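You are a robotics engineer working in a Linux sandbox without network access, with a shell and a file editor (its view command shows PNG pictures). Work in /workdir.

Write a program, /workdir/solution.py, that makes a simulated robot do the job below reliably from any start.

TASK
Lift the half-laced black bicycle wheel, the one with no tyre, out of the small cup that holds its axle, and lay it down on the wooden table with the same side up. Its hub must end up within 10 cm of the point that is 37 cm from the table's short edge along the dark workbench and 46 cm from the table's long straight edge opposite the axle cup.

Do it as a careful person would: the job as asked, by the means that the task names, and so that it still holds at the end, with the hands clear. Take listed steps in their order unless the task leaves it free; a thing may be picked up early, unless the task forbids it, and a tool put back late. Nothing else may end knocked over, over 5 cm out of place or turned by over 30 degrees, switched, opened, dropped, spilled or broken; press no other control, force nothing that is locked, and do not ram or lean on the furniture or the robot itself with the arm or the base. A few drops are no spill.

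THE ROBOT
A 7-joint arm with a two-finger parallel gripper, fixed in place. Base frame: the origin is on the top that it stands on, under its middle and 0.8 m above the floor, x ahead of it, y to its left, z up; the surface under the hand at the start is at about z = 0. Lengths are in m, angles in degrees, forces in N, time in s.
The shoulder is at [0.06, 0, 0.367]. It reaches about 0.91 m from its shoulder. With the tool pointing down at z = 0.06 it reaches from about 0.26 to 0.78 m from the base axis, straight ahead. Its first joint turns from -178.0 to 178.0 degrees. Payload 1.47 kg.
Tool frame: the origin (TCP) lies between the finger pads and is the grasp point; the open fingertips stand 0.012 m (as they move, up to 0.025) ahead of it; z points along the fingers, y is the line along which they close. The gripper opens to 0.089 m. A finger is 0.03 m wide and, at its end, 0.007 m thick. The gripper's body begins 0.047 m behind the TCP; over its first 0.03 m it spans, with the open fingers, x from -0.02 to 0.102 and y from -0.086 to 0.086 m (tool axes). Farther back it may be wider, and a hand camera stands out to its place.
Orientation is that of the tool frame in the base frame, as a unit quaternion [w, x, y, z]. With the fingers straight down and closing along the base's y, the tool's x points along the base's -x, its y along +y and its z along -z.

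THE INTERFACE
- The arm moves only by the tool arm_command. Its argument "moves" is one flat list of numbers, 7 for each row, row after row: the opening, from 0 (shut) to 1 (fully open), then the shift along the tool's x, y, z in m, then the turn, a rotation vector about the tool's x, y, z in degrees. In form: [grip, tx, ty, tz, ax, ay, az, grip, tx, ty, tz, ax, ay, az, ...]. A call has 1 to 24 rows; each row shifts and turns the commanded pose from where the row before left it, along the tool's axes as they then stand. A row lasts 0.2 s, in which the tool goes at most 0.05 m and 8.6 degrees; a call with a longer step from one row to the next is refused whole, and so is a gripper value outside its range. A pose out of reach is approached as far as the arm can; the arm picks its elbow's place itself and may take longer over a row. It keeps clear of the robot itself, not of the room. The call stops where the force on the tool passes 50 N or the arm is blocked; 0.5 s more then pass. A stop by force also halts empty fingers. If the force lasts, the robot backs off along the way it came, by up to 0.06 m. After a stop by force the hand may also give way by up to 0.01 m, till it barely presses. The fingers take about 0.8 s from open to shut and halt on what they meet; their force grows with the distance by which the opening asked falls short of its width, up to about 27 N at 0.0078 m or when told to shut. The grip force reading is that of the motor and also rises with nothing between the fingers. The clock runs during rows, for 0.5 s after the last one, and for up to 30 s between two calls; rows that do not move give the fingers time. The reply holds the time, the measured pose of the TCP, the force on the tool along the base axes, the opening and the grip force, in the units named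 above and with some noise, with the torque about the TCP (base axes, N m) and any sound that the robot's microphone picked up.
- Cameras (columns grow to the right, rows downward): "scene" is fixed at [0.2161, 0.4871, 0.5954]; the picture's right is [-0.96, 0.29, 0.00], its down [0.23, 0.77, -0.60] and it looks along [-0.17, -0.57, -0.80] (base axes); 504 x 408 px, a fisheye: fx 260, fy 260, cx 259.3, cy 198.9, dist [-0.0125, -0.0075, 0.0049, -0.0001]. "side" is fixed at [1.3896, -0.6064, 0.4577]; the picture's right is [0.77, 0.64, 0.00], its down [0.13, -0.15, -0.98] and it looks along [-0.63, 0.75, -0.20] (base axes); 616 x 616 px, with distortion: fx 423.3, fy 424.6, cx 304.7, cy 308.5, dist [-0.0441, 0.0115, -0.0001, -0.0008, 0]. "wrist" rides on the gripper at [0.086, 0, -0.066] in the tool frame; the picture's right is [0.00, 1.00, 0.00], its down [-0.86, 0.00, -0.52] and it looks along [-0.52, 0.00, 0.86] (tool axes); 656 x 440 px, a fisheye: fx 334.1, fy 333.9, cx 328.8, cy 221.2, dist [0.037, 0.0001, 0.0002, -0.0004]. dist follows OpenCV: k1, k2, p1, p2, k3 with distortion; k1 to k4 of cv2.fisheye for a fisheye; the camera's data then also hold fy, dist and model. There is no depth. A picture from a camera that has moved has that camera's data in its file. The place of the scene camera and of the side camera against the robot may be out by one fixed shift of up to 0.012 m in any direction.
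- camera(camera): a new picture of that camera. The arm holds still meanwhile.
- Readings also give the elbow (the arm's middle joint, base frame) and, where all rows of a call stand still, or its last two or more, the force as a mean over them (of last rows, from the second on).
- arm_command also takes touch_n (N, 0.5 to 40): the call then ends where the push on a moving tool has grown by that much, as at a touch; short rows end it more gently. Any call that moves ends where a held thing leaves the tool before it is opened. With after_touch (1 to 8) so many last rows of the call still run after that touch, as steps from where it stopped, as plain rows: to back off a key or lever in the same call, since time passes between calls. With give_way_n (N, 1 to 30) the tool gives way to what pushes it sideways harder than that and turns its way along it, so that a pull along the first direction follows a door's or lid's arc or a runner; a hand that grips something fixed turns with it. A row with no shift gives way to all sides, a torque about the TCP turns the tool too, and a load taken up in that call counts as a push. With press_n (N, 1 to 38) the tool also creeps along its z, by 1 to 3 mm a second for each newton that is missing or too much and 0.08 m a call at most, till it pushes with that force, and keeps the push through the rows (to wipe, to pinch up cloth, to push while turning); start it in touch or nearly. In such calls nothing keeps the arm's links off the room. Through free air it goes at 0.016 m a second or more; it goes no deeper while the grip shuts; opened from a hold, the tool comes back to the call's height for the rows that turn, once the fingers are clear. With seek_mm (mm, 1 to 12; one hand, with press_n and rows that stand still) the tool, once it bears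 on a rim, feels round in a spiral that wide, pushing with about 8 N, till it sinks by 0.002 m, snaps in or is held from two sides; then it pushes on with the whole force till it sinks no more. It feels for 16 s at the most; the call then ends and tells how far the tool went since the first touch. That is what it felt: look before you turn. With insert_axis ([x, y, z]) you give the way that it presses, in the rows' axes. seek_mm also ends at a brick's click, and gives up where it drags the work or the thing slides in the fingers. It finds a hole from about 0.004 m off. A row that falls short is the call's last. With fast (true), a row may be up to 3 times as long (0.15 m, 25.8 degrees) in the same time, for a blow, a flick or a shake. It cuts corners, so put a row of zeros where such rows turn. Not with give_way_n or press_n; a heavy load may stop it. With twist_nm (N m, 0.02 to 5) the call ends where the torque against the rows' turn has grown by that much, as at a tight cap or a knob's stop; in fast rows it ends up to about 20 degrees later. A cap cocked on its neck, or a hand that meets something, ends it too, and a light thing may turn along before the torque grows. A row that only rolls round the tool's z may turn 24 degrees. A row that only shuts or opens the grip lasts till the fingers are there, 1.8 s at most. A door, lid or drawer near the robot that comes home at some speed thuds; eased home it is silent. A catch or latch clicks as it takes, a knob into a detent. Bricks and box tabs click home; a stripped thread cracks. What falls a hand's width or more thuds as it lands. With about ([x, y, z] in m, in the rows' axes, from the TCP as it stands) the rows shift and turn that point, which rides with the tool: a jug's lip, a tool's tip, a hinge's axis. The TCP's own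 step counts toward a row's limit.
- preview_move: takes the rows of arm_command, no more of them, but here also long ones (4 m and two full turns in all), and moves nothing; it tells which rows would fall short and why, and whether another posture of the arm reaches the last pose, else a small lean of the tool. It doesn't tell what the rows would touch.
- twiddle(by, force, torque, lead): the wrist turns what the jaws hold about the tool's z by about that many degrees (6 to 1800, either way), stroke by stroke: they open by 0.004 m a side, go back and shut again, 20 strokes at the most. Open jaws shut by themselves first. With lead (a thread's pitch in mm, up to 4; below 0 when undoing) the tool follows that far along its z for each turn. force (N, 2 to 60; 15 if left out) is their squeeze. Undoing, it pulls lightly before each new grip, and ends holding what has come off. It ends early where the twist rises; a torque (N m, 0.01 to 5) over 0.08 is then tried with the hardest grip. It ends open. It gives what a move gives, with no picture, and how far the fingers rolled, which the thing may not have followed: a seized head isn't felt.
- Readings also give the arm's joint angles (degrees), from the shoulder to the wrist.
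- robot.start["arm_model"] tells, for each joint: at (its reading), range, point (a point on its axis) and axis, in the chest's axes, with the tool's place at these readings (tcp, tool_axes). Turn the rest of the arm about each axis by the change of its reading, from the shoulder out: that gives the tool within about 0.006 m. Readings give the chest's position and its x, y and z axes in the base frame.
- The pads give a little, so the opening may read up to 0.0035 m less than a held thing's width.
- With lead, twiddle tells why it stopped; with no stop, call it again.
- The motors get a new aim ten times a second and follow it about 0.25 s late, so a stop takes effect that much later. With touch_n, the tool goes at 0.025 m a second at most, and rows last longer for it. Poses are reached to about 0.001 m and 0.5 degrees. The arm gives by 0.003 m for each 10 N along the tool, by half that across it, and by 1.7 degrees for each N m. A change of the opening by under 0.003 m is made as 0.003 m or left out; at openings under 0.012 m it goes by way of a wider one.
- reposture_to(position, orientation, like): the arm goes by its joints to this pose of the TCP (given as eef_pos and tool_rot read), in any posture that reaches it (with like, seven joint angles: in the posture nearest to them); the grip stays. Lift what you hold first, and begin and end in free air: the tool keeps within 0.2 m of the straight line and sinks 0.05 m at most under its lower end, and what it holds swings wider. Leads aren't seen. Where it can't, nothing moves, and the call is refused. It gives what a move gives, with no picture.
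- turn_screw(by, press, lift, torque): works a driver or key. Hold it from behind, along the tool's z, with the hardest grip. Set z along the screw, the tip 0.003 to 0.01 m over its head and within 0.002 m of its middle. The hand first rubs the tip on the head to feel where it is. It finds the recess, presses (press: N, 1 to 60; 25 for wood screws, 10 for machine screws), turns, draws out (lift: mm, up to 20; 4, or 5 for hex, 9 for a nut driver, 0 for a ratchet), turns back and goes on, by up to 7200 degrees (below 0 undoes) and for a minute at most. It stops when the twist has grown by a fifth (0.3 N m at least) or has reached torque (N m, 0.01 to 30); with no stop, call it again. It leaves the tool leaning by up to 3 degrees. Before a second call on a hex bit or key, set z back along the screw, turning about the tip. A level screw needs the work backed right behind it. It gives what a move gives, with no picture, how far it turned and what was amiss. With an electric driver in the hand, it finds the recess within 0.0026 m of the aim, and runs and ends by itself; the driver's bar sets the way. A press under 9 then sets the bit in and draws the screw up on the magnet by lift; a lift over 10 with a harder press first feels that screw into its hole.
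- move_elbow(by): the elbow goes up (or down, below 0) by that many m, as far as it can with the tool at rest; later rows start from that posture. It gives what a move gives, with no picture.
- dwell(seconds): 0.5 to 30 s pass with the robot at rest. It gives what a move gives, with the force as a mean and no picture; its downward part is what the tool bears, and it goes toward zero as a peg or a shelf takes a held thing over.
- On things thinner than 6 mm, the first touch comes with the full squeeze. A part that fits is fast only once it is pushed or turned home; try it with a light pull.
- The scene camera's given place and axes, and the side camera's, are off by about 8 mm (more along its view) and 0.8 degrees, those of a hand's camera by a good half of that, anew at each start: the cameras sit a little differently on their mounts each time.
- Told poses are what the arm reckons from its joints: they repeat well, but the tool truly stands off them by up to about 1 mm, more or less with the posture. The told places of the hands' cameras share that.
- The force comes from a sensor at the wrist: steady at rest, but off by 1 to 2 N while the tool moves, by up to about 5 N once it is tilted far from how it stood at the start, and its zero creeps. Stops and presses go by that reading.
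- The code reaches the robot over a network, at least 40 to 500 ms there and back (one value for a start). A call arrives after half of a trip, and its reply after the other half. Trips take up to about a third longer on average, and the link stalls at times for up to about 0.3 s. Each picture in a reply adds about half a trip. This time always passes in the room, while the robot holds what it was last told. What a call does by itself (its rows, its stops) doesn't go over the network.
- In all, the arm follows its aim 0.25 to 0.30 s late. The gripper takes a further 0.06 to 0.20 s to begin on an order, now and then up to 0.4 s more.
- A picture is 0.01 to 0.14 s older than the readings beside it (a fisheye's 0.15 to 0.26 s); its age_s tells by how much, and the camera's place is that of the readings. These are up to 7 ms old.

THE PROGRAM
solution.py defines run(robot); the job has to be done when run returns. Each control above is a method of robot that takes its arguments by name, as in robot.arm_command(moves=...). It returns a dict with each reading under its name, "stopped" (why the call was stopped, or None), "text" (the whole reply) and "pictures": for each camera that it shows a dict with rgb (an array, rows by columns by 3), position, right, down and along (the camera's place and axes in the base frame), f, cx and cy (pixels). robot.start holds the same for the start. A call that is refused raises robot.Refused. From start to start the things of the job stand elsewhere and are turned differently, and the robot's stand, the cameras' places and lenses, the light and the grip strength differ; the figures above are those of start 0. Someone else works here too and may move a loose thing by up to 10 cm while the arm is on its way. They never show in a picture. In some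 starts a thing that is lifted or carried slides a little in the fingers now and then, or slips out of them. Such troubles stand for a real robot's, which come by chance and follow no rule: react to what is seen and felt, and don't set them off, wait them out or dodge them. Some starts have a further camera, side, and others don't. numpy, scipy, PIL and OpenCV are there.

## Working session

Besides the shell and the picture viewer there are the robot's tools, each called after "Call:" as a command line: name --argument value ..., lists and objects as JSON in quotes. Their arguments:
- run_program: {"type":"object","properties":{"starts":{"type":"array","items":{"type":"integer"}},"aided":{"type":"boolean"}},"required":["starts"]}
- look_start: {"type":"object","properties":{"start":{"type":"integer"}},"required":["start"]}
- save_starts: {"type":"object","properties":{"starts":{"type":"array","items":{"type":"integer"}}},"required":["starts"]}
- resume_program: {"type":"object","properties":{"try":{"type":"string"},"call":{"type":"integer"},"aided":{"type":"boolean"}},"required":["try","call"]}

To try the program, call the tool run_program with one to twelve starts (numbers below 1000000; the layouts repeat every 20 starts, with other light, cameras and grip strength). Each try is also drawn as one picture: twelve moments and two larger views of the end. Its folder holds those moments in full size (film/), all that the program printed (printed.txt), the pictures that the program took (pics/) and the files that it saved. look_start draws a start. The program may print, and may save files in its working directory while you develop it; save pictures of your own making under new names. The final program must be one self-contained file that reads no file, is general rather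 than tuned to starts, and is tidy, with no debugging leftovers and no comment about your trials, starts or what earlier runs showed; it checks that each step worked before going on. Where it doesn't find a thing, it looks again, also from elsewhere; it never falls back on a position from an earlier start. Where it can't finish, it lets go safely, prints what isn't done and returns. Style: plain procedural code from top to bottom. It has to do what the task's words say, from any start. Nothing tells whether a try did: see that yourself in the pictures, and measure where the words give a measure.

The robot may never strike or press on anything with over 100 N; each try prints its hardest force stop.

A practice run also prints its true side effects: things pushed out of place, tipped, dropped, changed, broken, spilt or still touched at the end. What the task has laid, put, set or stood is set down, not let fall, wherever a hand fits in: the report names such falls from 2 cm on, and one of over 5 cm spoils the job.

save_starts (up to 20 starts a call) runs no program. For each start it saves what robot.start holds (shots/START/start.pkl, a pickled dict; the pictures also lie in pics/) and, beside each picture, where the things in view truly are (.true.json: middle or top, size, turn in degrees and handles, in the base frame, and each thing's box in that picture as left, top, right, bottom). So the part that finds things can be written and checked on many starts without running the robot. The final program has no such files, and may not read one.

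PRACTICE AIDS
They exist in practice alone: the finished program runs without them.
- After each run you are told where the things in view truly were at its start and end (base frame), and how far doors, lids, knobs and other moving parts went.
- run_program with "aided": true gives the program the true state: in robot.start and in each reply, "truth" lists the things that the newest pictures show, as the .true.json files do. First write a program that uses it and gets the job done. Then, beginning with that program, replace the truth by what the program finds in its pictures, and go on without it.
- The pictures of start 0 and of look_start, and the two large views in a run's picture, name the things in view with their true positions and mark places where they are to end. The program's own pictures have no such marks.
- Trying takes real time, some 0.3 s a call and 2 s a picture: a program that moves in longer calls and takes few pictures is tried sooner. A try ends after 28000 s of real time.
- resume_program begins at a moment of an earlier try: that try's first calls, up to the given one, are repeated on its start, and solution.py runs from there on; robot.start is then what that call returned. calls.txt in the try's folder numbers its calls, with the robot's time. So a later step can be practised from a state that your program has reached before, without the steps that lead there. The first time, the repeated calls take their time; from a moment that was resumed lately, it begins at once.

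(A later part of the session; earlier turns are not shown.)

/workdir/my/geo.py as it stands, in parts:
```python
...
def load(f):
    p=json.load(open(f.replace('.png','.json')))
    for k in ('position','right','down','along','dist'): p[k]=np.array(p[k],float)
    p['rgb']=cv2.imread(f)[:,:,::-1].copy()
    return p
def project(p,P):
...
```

Call:
run_program --starts '[20,27,38,36]'

```text
start 20: the program ran to its end; ended at 139 s after 77 calls; force stops 0; side effects: none; picture: runs/007_start20/film.png
truly, at the start (base frame, m): bicycle wheel middle [0.69, 0.15, 0.077], turned -64.0 degrees; lacing table top [0.262, -0.064, 0.0], turned -45.0 degrees
truly, at the end (base frame, m): bicycle wheel middle [0.511, -0.161, 0.074], turned -65.0 degrees; lacing table top [0.262, -0.064, 0.0], turned -45.0 degrees
.float64(0.9168900804289544)}
DBG rest {'centre': array([0.68931957, 0.1490734 , 0.0778209 ]), 'axis': array([-0.1342237 , -0.14025276,  0.98097562]), 'mount': array([-0.00142324, -0.00877022,  0.01310353,  0.00686588, -0.00974483,
       -0.00384917]), 'agree': np.float64(0.8992248062015504)}
DBG rest {'centre': array([0.69070416, 0.14802873, 0.07778738]), 'axis': array([-0.1300135 , -0.14280965,  0.98117373]), 'mount': array([-0.00142324, -0.00877022,  0.01310353,  0.00686588, -0.00974483,
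       -0.00384917]), 'agree': np.float64(0.8846153846153846)}
DBG lean -135.0
DBG pregrasp {'centre': array([0.69080033, 0.14348118, 0.07701059]), 'axis': array([-0.12976887, -0.15336248,  0.97961216]), 'mount': array([-0.00142324, -0.00877022,  0.01310353,  0.00686588, -0.00974483,
       -0.00384917]), 'agree': np.float64(0.9325842696629213)}
DBG weigh 83.9 [0.6835, 0.1403, 0.1362] [0.8, 0.9, -0.3] [-0.13, 0.11, 0.0] 0.0887 0.0 None
DBG weigh 87.5 [0.6833, 0.1399, 0.1361] [1.1, 0.9, -0.2] [-0.13, 0.06, 0.05] 0.0348 27.9 None
DBG weigh 91.0 [0.6822, 0.1402, 0.1653] [0.7, 0.7, -8.6] [-0.2, 0.18, 0.0] 0.034 26.4 None
DBG weigh 98.0 [0.624, 0.0367, 0.1643] [0.5, 0.7, -8.7] [-0.18, 0.13, 0.0] 0.034 25.9 None
DBG weigh 104.8 [0.5633, -0.0651, 0.1645] [0.5, 0.8, -8.7] [-0.18, 0.15, -0.01] 0.034 26.0 None
DBG weigh 111.7 [0.5039, -0.1686, 0.1635] [0.3, 0.6, -8.7] [-0.17, 0.12, -0.01] 0.034 26.1 None
DBG weigh 112.9 [0.5039, -0.1686, 0.1635] [0.3, 0.7, -8.8] [-0.17, 0.12, -0.01] 0.034 26.5 None
DBG stop stopped in row 16: the force on the tool changed by as much as was asked; the commanded pose now lies on the row's line, as far along as the tool got [0.5036, -0.1682, 0.1382] [0.1, 0.8, -7.9] 0.034
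DBG weigh 118.1 [0.504, -0.1685, 0.1383] [0.6, 0.7, -8.7] [-0.18, 0.16, 0.0] 0.034 26.2 None
DBG weigh 120.4 [0.5043, -0.1688, 0.1381] [0.5, -0.3, -0.6] [-0.15, 0.09, -0.01] 0.034 26.6 None
DBG rest {'centre': array([ 0.51047349, -0.16329532,  0.07434044]), 'axis': array([-0.12815358, -0.13357387,  0.98271801]), 'mount': array([-0.00142324, -0.00877022,  0.01310353,  0.00686588, -0.00974483,
       -0.00384917]), 'agree': np.float64(0.9703703703703703)}
DBG rest {'centre': array([ 0.51062824, -0.16298254,  0.0743627 ]), 'axis': array([-0.1274744 , -0.13273616,  0.98291983]), 'mount': array([-0.00142324, -0.00877022,  0.01310353,  0.00686588, -0.00974483,
       -0.00384917]), 'agree': np.float64(0.9555555555555556)}
Done: the wheel lies on the table, its hub 0.4 cm from the goal.

start 27: the program ran to its end; ended at 137 s after 83 calls; force stops 0; side effects: none; picture: runs/007_start27/film.png
truly, at the start (base frame, m): bicycle wheel middle [0.619, 0.15, 0.077], turned -64.0 degrees; lacing table top [0.191, -0.064, 0.0], turned -45.0 degrees
truly, at the end (base frame, m): bicycle wheel middle [0.49, -0.158, 0.074], turned -65.0 degrees; lacing table top [0.191, -0.064, 0.0], turned -45.0 degrees
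at64(0.9473684210526315)}
DBG weigh 79.3 [0.6106, 0.1395, 0.1345] [-0.1, -0.2, 0.3] [0.03, 0.0, 0.01] 0.0888 0.1 None
DBG weigh 82.1 [0.6112, 0.1407, 0.1351] [2.0, 1.0, 0.9] [0.27, -0.37, 0.04] 0.0348 28.1 None
DBG weigh 85.3 [0.6109, 0.1399, 0.1638] [-0.3, 0.1, -8.3] [-0.09, 0.04, -0.01] 0.0348 28.1 None
DBG weigh 91.6 [0.5674, 0.0398, 0.1655] [0.1, -0.2, -8.1] [-0.07, 0.1, 0.01] 0.0348 27.7 None
DBG weigh 97.8 [0.523, -0.0606, 0.1648] [-0.3, 0.0, -8.2] [-0.09, 0.04, -0.01] 0.0348 28.3 None
DBG weigh 104.0 [0.4781, -0.1615, 0.1645] [0.0, -0.1, -8.1] [-0.06, 0.08, 0.01] 0.0348 27.4 None
DBG weigh 105.1 [0.4781, -0.1615, 0.1645] [-0.1, 0.0, -8.2] [-0.07, 0.07, 0.01] 0.0348 28.0 None
DBG stop stopped in row 19: the force on the tool changed by as much as was asked; the commanded pose now lies on the row's line, as far along as the tool got [0.4779, -0.1619, 0.133] [-0.1, -0.1, -6.9] 0.0348
DBG weigh 110.7 [0.4784, -0.1621, 0.1332] [-0.2, -0.2, -8.2] [-0.04, 0.04, 0.01] 0.0348 27.8 None
DBG weigh 112.7 [0.4785, -0.1624, 0.133] [0.5, -0.5, -0.6] [-0.18, 0.09, 0.07] 0.0348 27.7 None
DBG rest {'centre': array([ 0.49055312, -0.16089131,  0.07372065]), 'axis': array([-0.07709717, -0.17264415,  0.98196233]), 'mount': array([ 0.00254883,  0.00247357,  0.01313912, -0.01055849, -0.0014178 ,
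       -0.00099591]), 'agree': np.float64(0.9689922480620154)}
DBG rest {'centre': array([ 0.4913342 , -0.16365782,  0.07333808]), 'axis': array([-0.07511608, -0.18140279,  0.98053587]), 'mount': array([ 0.00254883,  0.00247357,  0.01313912, -0.01055849, -0.0014178 ,
       -0.00099591]), 'agree': np.float64(0.9694656488549618)}
DBG rest {'centre': array([ 0.49029634, -0.16154493,  0.07363798]), 'axis': array([-0.07823876, -0.17458936,  0.98152802]), 'mount': array([ 0.00254883,  0.00247357,  0.01313912, -0.01055849, -0.0014178 ,
       -0.00099591]), 'agree': np.float64(0.9621212121212122)}
DBG rest {'centre': array([ 0.49100058, -0.16113755,  0.07371236]), 'axis': array([-0.07588833, -0.17354896,  0.981897  ]), 'mount': array([ 0.00254883,  0.00247357,  0.01313912, -0.01055849, -0.0014178 ,
       -0.00099591]), 'agree': np.float64(0.9689922480620154)}
DBG rest {'centre': array([ 0.4899558 , -0.16254552,  0.07343999]), 'axis': array([-0.07927533, -0.17804936,  0.98082305]), 'mount': array([ 0.00254883,  0.00247357,  0.01313912, -0.01055849, -0.0014178 ,
       -0.00099591]), 'agree': np.float64(0.9694656488549618)}
Done: the wheel lies on the table, its hub 4.7 cm from the goal.

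start 38: the program ran to its end; ended at 94 s after 51 calls; force stops 0; side effects: none; picture: runs/007_start38/film.png
truly, at the start (base frame, m): bicycle wheel middle [0.761, 0.15, 0.077], turned -64.0 degrees; lacing table top [0.332, -0.064, 0.0], turned -45.0 degrees
truly, at the end (base frame, m): bicycle wheel middle [0.588, -0.166, 0.074], turned -64.0 degrees; lacing table top [0.332, -0.064, 0.0], turned -45.0 degrees
00526251,  0.00382959,
        0.00221135]), 'agree': np.float64(0.9005376344086021)}
DBG table {'score': np.float64(0.7650955579054906), 'corner': array([ 0.52035383, -0.74650249,  0.        ]), 'to_bench': array([ 0.70710678, -0.70710678,  0.        ]), 'to_long': array([-0.70710678, -0.70710678,  0.        ]), 'angle': np.float64(5.497787143782138), 'side': -1, 'goal': array([ 0.58399344, -0.15960386,  0.        ])} [ 0.58399344 -0.15960386  0.        ]
DBG lean -135.0
DBG pregrasp {'centre': array([0.75989809, 0.14442506, 0.07574037]), 'axis': array([-0.13709778, -0.15195259,  0.97883329]), 'mount': array([ 0.00037661, -0.001981  , -0.00663008, -0.00526251,  0.00382959,
        0.00221135]), 'agree': np.float64(0.9074074074074074)}
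DBG weigh 40.1 [0.7514, 0.1447, 0.1341] [0.1, 0.1, 0.1] [-0.02, 0.01, 0.0] 0.0887 0.0 None
DBG weigh 44.0 [0.751, 0.1446, 0.134] [-0.5, -2.0, 0.1] [-0.05, -0.02, -0.02] 0.0348 27.7 None
DBG weigh 47.3 [0.7509, 0.1454, 0.1624] [0.1, 0.0, -8.8] [-0.04, 0.1, 0.0] 0.0348 27.0 None
DBG weigh 53.9 [0.6933, 0.0401, 0.1648] [0.2, 0.3, -8.8] [-0.09, 0.11, -0.01] 0.0348 27.5 None
DBG weigh 60.5 [0.6344, -0.0629, 0.1651] [0.5, 0.1, -8.7] [-0.06, 0.16, 0.0] 0.0348 27.9 None
DBG weigh 67.2 [0.5769, -0.1676, 0.1659] [0.1, -0.3, -8.9] [0.02, 0.1, 0.01] 0.0348 27.7 None
DBG weigh 68.3 [0.5768, -0.1676, 0.1659] [0.3, -0.2, -8.8] [-0.01, 0.13, 0.01] 0.0348 27.7 None
DBG stop stopped in row 20: the force on the tool changed by as much as was asked; the commanded pose now lies on the row's line, as far along as the tool got [0.5765, -0.1684, 0.1314] [0.3, -0.2, -8.4] 0.0348
DBG weigh 74.2 [0.5768, -0.1686, 0.1315] [0.1, 0.1, -9.0] [-0.05, 0.1, -0.02] 0.0348 28.2 None
DBG weigh 76.2 [0.5773, -0.1689, 0.1315] [0.5, -1.1, -0.9] [-0.02, -0.03, 0.01] 0.0348 27.9 None
DBG weigh 78.2 [0.5773, -0.1691, 0.1315] [-0.7, -0.8, 2.7] [0.02, 0.03, 0.0] 0.0348 27.7 None
DBG rest {'centre': array([ 0.58692488, -0.1683255 ,  0.07285525]), 'axis': array([-0.11932782, -0.14958576,  0.98152176]), 'mount': array([ 0.00037661, -0.001981  , -0.00663008, -0.00526251,  0.00382959,
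        0.00221135]), 'agree': np.float64(0.9712230215827338)}
DBG rest {'centre': array([ 0.5869581 , -0.16790759,  0.07303962]), 'axis': array([-0.11923608, -0.14794898,  0.98178096]), 'mount': array([ 0.00037661, -0.001981  , -0.00663008, -0.00526251,  0.00382959,
        0.00221135]), 'agree': np.float64(0.9712230215827338)}
Done: the wheel lies on the table, its hub 0.9 cm from the goal.

start 36: the program ran to its end; ended at 336 s after 202 calls; force stops 0; side effects: none; picture: runs/007_start36/film.png
truly, at the start (base frame, m): bicycle wheel middle [0.69, 0.221, 0.077], turned -64.0 degrees; lacing table top [0.262, 0.007, 0.0], turned -45.0 degrees
truly, at the end (base frame, m): bicycle wheel middle [0.513, -0.093, 0.074], turned -66.0 degrees; lacing table top [0.262, 0.007, 0.0], turned -45.0 degrees
 0.00060724, -0.00351798,  0.00801437,  0.00680522, -0.01118134,
        0.00156496]), 'agree': np.float64(0.9264705882352942)}
DBG rest {'centre': array([0.59202843, 0.04819051, 0.07390481]), 'axis': array([-0.13929708, -0.11698203,  0.9833166 ]), 'mount': array([ 0.00060724, -0.00351798,  0.00801437,  0.00680522, -0.01118134,
        0.00156496]), 'agree': np.float64(0.8923076923076924)}
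DBG rest {'centre': array([0.59200278, 0.04707408, 0.07362446]), 'axis': array([-0.13991629, -0.12046672,  0.98280782]), 'mount': array([ 0.00060724, -0.00351798,  0.00801437,  0.00680522, -0.01118134,
        0.00156496]), 'agree': np.float64(0.9007633587786259)}
DBG lean -135.0
DBG pregrasp {'centre': array([0.5896744 , 0.0470796 , 0.07352778]), 'axis': array([-0.14656802, -0.12013833,  0.9818781 ]), 'mount': array([ 0.00060724, -0.00351798,  0.00801437,  0.00680522, -0.01118134,
        0.00156496]), 'agree': np.float64(0.9375)}
DBG weigh 292.9 [0.5842, 0.0406, 0.1322] [0.1, 0.0, 0.2] [0.0, 0.01, 0.0] 0.0888 0.1 None
DBG weigh 296.2 [0.5843, 0.0404, 0.1323] [0.2, 0.5, 0.1] [0.13, -0.04, -0.02] 0.0349 27.6 None
DBG weigh 299.6 [0.5843, 0.0405, 0.1619] [0.1, 0.1, -8.5] [-0.09, 0.06, 0.0] 0.0349 28.1 None
DBG weigh 304.7 [0.5453, -0.0292, 0.1624] [-0.2, 0.3, -8.4] [-0.12, 0.01, -0.01] 0.0349 27.1 None
DBG weigh 310.0 [0.5063, -0.0988, 0.164] [0.1, 0.3, -8.4] [-0.14, 0.06, -0.01] 0.0349 28.1 None
DBG weigh 311.2 [0.5063, -0.0988, 0.164] [0.1, 0.3, -8.4] [-0.13, 0.07, -0.01] 0.0349 27.5 None
DBG stop stopped in row 19: the force on the tool changed by as much as was asked; the commanded pose now lies on the row's line, as far along as the tool got [0.5059, -0.1001, 0.1325] [-0.1, 0.4, -7.5] 0.0349
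DBG weigh 316.9 [0.5061, -0.1, 0.1325] [0.3, 0.4, -6.7] [-0.23, 0.13, 0.03] 0.0349 27.8 None
DBG weigh 319.1 [0.5061, -0.1001, 0.1325] [0.2, 0.7, 0.4] [-0.17, 0.18, -0.06] 0.0349 28.2 None
DBG rest {'centre': array([ 0.51208107, -0.09420624,  0.07316598]), 'axis': array([-0.08916363, -0.16486258,  0.98227806]), 'mount': array([ 0.00060724, -0.00351798,  0.00801437,  0.00680522, -0.01118134,
        0.00156496]), 'agree': np.float64(0.9777777777777777)}
DBG rest {'centre': array([ 0.51162213, -0.0926551 ,  0.07339967]), 'axis': array([-0.09030267, -0.16001265,  0.98297578]), 'mount': array([ 0.00060724, -0.00351798,  0.00801437,  0.00680522, -0.01118134,
        0.00156496]), 'agree': np.float64(0.9703703703703703)}
Done: the wheel lies on the table, its hub 0.3 cm from the goal.
```

```bash
cd /workdir; cat > my/log.py <<'E'
import sys,re
s=open(sys.argv[1]+'/printed.txt').read()
s=re.sub(r"'mount': array\(\[.*?\]\), ","",s,flags=re.S).replace('array','').replace('np.float64','')
s=re.sub(r"(\.\d{4})\d+",r"\1",s); s=re.sub(r" +"," ",s)
for l in s.splitlines():
    if not l.startswith('DBG table'): print(l[4:200] if l.startswith('DBG') else l)
E
python3 my/log.py runs/007_start20 | head -12; echo; python3 my/log.py runs/007_start27 | head -12; echo;  python3 my/log.py runs/007_start36 | head -70
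```

```text
rough {'centre': ([0.6884, 0.1494, 0.0767]), 'axis': ([-0.1337 , -0.1271, 0.9828]), 'agree': (0.9139)}
fine {'centre': ([0.6896, 0.1513, 0.0778 ]), 'axis': ([-0.1335, -0.1337, 0.9819]), 'agree': (0.9054)}
lean -135.0
pregrasp {'centre': ([0.6911, 0.1427, 0.0769]), 'axis': ([-0.1288, -0.1545, 0.9795]), 'agree': (0.9438)}
rough {'centre': ([0.6900, 0.1514, 0.0779]), 'axis': ([-0.1309, -0.1370, 0.9818]), 'agree': (0.9260)}
fine {'centre': ([0.6895, 0.1516, 0.0780]), 'axis': ([-0.1336, -0.1341, 0.9819]), 'agree': (0.9168)}
rest {'centre': ([0.6893, 0.1490 , 0.0778 ]), 'axis': ([-0.1342 , -0.1402, 0.9809]), 'agree': (0.8992)}
rest {'centre': ([0.6907, 0.1480, 0.0777]), 'axis': ([-0.1300 , -0.1428, 0.9811]), 'agree': (0.8846)}
lean -135.0
pregrasp {'centre': ([0.6908, 0.1434, 0.0770]), 'axis': ([-0.1297, -0.1533, 0.9796]), 'agree': (0.9325)}
weigh 83.9 [0.6835, 0.1403, 0.1362] [0.8, 0.9, -0.3] [-0.13, 0.11, 0.0] 0.0887 0.0 None
weigh 87.5 [0.6833, 0.1399, 0.1361] [1.1, 0.9, -0.2] [-0.13, 0.06, 0.05] 0.0348 27.9 None

rough {'centre': ([0.6185, 0.1517, 0.0767]), 'axis': ([-0.1328, -0.1336, 0.9820]), 'agree': (0.9249)}
fine {'centre': ([0.6194, 0.1503 , 0.0771]), 'axis': ([-0.1337, -0.1351, 0.9817]), 'agree': (0.9061)}
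lean -135.0
pregrasp {'centre': ([0.6212, 0.1426, 0.0761]), 'axis': ([-0.1277, -0.1538, 0.9797]), 'agree': (0.9263)}
rough {'centre': ([0.6198, 0.1505, 0.0771]), 'axis': ([-0.1315, -0.1346, 0.9821 ]), 'agree': (0.9230)}
fine {'centre': ([0.6195, 0.1504, 0.0771]), 'axis': ([-0.1337, -0.1355, 0.9816]), 'agree': (0.9126)}
rest {'centre': ([0.6186, 0.1491, 0.0766 ]), 'axis': ([-0.1357, -0.1391, 0.9809]), 'agree': (0.9)}
rest {'centre': ([0.6185, 0.1485, 0.0765]), 'axis': ([-0.1355, -0.1412, 0.9806]), 'agree': (0.8837)}
lean -135.0
pregrasp {'centre': ([0.6211, 0.1420, 0.0761 ]), 'axis': ([-0.1292, -0.1562, 0.9792 ]), 'agree': (0.9473)}
weigh 79.3 [0.6106, 0.1395, 0.1345] [-0.1, -0.2, 0.3] [0.03, 0.0, 0.01] 0.0888 0.1 None
weigh 82.1 [0.6112, 0.1407, 0.1351] [2.0, 1.0, 0.9] [0.27, -0.37, 0.04] 0.0348 28.1 None

rough {'centre': ([0.6898, 0.2216, 0.0764]), 'axis': ([-0.1287, -0.1285, 0.9833]), 'agree': (0.9006)}
fine {'centre': ([0.6907, 0.2208, 0.0769]), 'axis': ([-0.1319, -0.1330, 0.9822]), 'agree': (0.8857)}
lean -135.0
pregrasp {'centre': ([0.6918, 0.2132, 0.0759 ]), 'axis': ([-0.1296, -0.1536, 0.9795]), 'agree': (0.9333)}
weigh 40.0 [0.6829, 0.213, 0.1354] [0.3, 0.1, 0.1] [-0.01, 0.05, 0.0] 0.0888 0.0 None
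weigh 43.0 [0.6827, 0.2127, 0.1353] [-1.0, -1.4, 0.2] [-0.06, 0.05, 0.0] 0.0349 28.1 None
weigh 46.4 [0.6826, 0.2127, 0.1647] [-0.6, -1.4, 0.0] [-0.1, -0.04, -0.03] 0.0323 27.9 None
weigh 47.6 [0.6826, 0.2127, 0.1647] [-0.5, -1.3, 0.3] [-0.1, -0.01, -0.03] 0.0323 27.6 None
weigh 48.8 [0.6826, 0.2128, 0.1647] [-0.5, -1.3, 0.3] [-0.08, -0.01, -0.03] 0.0323 28.0 None
rough {'centre': ([0.6903, 0.2199, 0.0897]), 'axis': ([-0.1664, -0.1515 , 0.9743]), 'agree': (0.9055)}
fine {'centre': ([0.6901, 0.2197, 0.0896]), 'axis': ([-0.1682, -0.1535, 0.9737]), 'agree': (0.8958)}
rest {'centre': ([0.6890, 0.2189, 0.0893]), 'axis': ([-0.1718, -0.1568, 0.9725]), 'agree': (0.8384)}
rest {'centre': ([0.6889, 0.2189, 0.0892]), 'axis': ([-0.1723, -0.1566, 0.9724 ]), 'agree': (0.8396)}
lean -135.0
pregrasp {'centre': ([0.6911, 0.2133, 0.0890]), 'axis': ([-0.1679, -0.1693, 0.9711]), 'agree': (0.9021)}
weigh 103.5 [0.6777, 0.2092, 0.1453] [0.0, -0.2, 0.2] [0.02, 0.0, -0.01] 0.0883 0.2 None
weigh 106.4 [0.678, 0.2096, 0.1425] [0.0, 0.1, -2.5] [-0.07, 0.11, -0.01] 0.0349 28.2 None
stop stopped in row 7: the held thing left the tool; the commanded pose is now the measured one [0.6775, 0.2092, 0.1717] [0.4, 0.4, -0.7] 0.0188
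weigh 109.6 [0.6777, 0.2091, 0.1717] [-0.3, -0.5, 0.3] [-0.05, -0.01, -0.03] 0.0188 27.5 None
weigh 110.9 [0.6775, 0.2091, 0.1717] [-0.4, -0.6, 0.1] [0.0, -0.04, -0.02] 0.0188 27.8 None
weigh 112.1 [0.6775, 0.2091, 0.1717] [-0.4, -0.7, 0.1] [0.01, -0.02, -0.02] 0.0188 27.5 None
rough {'centre': ([0.6903 , 0.2203, 0.0771]), 'axis': ([-0.1278, -0.1309, 0.9831]), 'agree': (0.9077)}
fine {'centre': ([0.6900, 0.2203, 0.0767]), 'axis': ([-0.1310, -0.1318, 0.9825]), 'agree': (0.8947)}
rest {'centre': ([0.6872, 0.2203, 0.0761]), 'axis': ([-0.1404, -0.1336, 0.9810]), 'agree': (0.8863)}
rest {'centre': ([0.6879, 0.2204, 0.0762]), 'axis': ([-0.1377, -0.1331, 0.9814]), 'agree': (0.8863)}
lean -135.0
pregrasp {'centre': ([0.6916, 0.2124, 0.0759]), 'axis': ([-0.1292, -0.1533, 0.9796]), 'agree': (0.9347)}
rough {'centre': ([0.6906 , 0.2202, 0.0770]), 'axis': ([-0.1262, -0.1309, 0.9833]), 'agree': (0.8933)}
fine {'centre': ([0.6898, 0.2201, 0.0766]), 'axis': ([-0.1323, -0.1330, 0.9822 ]), 'agree': (0.8920)}
rest {'centre': ([0.6880, 0.2196, 0.0764]), 'axis': ([-0.1386, -0.1350, 0.9810]), 'agree': (0.8863)}
rest {'centre': ([0.6887, 0.2186, 0.0762]), 'axis': ([-0.1366, -0.1380, 0.9809]), 'agree': (0.9015)}
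lean -135.0
pregrasp {'centre': ([0.6923 , 0.2118 , 0.0756]), 'axis': ([-0.1275, -0.1546 , 0.9796]), 'agree': (0.9462)}
weigh 209.7 [0.6802, 0.2105, 0.1338] [0.0, 0.2, 0.3] [-0.03, 0.0, -0.01] 0.0883 0.0 None
weigh 212.7 [0.6811, 0.2119, 0.1345] [2.1, 2.3, 1.1] [-0.22, 0.24, -0.03] 0.0349 27.6 None
weigh 216.9 [0.6802, 0.2108, 0.1643] [-0.1, 0.1, -8.4] [-0.09, 0.05, -0.01] 0.0349 26.7 None
weigh 223.7 [0.6236, 0.109, 0.1628] [0.0, 0.3, -8.3] [-0.11, 0.06, -0.01] 0.0349 27.6 None
stop stopped in row 17: the force on the tool changed by as much as was asked; the commanded pose now lies on the row's line, as far along as the tool got [0.5838, 0.0412, 0.1635] [-0.1, 0.1, -8.3
weigh 229.1 [0.5838, 0.0417, 0.1635] [0.0, 0.2, -8.4] [-0.11, 0.08, -0.01] 0.0344 27.9 None
weigh 230.3 [0.5838, 0.0417, 0.1635] [-0.2, 0.2, -8.4] [-0.11, 0.05, -0.01] 0.0344 28.1 None
stop stopped in row 17: the force on the tool changed by as much as was asked; the commanded pose now lies on the row's line, as far along as the tool got [0.584, 0.0412, 0.137] [-0.3, 0.1, -7.7] 
weigh 235.6 [0.5844, 0.0412, 0.137] [0.0, 0.2, -8.0] [-0.14, 0.13, -0.01] 0.0344 28.1 None
weigh 237.9 [0.5844, 0.041, 0.137] [-0.1, 0.1, 0.1] [-0.21, 0.22, 0.03] 0.0344 27.5 None
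rough {'centre': ([0.5923 , 0.0492, 0.0746]), 'axis': ([-0.1393, -0.1149 , 0.9835]), 'agree': (0.9478)}
fine {'centre': ([0.5925, 0.0493, 0.0742]), 'axis': ([-0.1377, -0.1147, 0.9838]), 'agree': (0.9264)}
rest {'centre': ([0.5920, 0.0481, 0.0739]), 'axis': ([-0.1392, -0.1169, 0.9833 ]), 'agree': (0.8923)}
rest {'centre': ([0.5920, 0.0470, 0.0736]), 'axis': ([-0.1399, -0.1204, 0.9828]), 'agree': (0.9007)}
lean -135.0
pregrasp {'centre': ([0.5896 , 0.0470 , 0.0735]), 'axis': ([-0.1465, -0.1201, 0.9818 ]), 'agree': (0.9375)}
weigh 292.9 [0.5842, 0.0406, 0.1322] [0.1, 0.0, 0.2] [0.0, 0.01, 0.0] 0.0888 0.1 None
weigh 296.2 [0.5843, 0.0404, 0.1323] [0.2, 0.5, 0.1] [0.13, -0.04, -0.02] 0.0349 27.6 None
weigh 299.6 [0.5843, 0.0405, 0.1619] [0.1, 0.1, -8.5] [-0.09, 0.06, 0.0] 0.0349 28.1 None
weigh 304.7 [0.5453, -0.0292, 0.1624] [-0.2, 0.3, -8.4] [-0.12, 0.01, -0.01] 0.0349 27.1 None
weigh 310.0 [0.5063, -0.0988, 0.164] [0.1, 0.3, -8.4] [-0.14, 0.06, -0.01] 0.0349 28.1 None
weigh 311.2 [0.5063, -0.0988, 0.164] [0.1, 0.3, -8.4] [-0.13, 0.07, -0.01] 0.0349 27.5 None
stop stopped in row 19: the force on the tool changed by as much as was asked; the commanded pose now lies on the row's line, as far along as the tool got [0.5059, -0.1001, 0.1325] [-0.1, 0.4, -7.
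weigh 316.9 [0.5061, -0.1, 0.1325] [0.3, 0.4, -6.7] [-0.23, 0.13, 0.03] 0.0349 27.8 None
weigh 319.1 [0.5061, -0.1001, 0.1325] [0.2, 0.7, 0.4] [-0.17, 0.18, -0.06] 0.0349 28.2 None
rest {'centre': ([ 0.5120, -0.0942, 0.0731]), 'axis': ([-0.0891, -0.1648, 0.9822]), 'agree': (0.9777)}
rest {'centre': ([ 0.5116, -0.0926 , 0.0733]), 'axis': ([-0.0903, -0.1600, 0.9829]), 'agree': (0.9703)}
Done: the wheel lies on the table, its hub 0.3 cm from the goal.
```

```bash
cd /workdir; ls runs/007_start36/pics | grep wrist.png | tr '\n' ' '; cat > my/t8.py <<'E'
import sys,glob; sys.path.insert(0,'my')
from geo import *
np.set_printoptions(precision=4,suppress=True)
ims=[]
fs=sorted(glob.glob('runs/007_start36/pics/*wrist.png'))
for f in fs[-9:-4]:
    p=load(f); c=np.array([.69+.0099,.221+.0099,0.0])
    u=project(p,c); x0,y0=(u-30).astype(int)
    if x0<0 or y0<0 or x0>596 or y0>380: continue
    im=p['rgb'][y0:y0+60,x0:x0+60]; im=(255*(im/255.)**0.6).astype(np.uint8)
    im=cv2.resize(im[:,:,::-1],None,fx=7,fy=7,interpolation=cv2.INTER_CUBIC); ims.append(im)
for f in ['runs/004_start7/pics/032_wrist.png','runs/004_start7/pics/043_wrist.png']:
    im=cv2.imread(f)[140:440,208:448]; im=(255*(im/255.)**0.6).astype(np.uint8); ims.append(cv2.resize(im,(336,420)))
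cv2.imwrite('my/a.png',np.hstack(ims))
E
python3 my/t8.py
```

```text
000_wrist.png 005_wrist.png 008_wrist.png 012_wrist.png 016_wrist.png 021_wrist.png 025_wrist.png 048_wrist.png 052_wrist.png 055_wrist.png 059_wrist.png 064_wrist.png 066_wrist.png 069_wrist.png 071_wrist.png 075_wrist.png 097_wrist.png 101_wrist.png 104_wrist.png 108_wrist.png 113_wrist.png 115_wrist.png 117_wrist.png 120_wrist.png 123_wrist.png 130_wrist.png 133_wrist.png 137_wrist.png 140_wrist.png 145_wrist.png 147_wrist.png 149_wrist.png 152_wrist.png 155_wrist.png 184_wrist.png 187_wrist.png 191_wrist.png 194_wrist.png 198_wrist.png 201_wrist.png 203_wrist.png 205_wrist.png 208_wrist.png 234_wrist.png 236_wrist.png 238_wrist.png 
```

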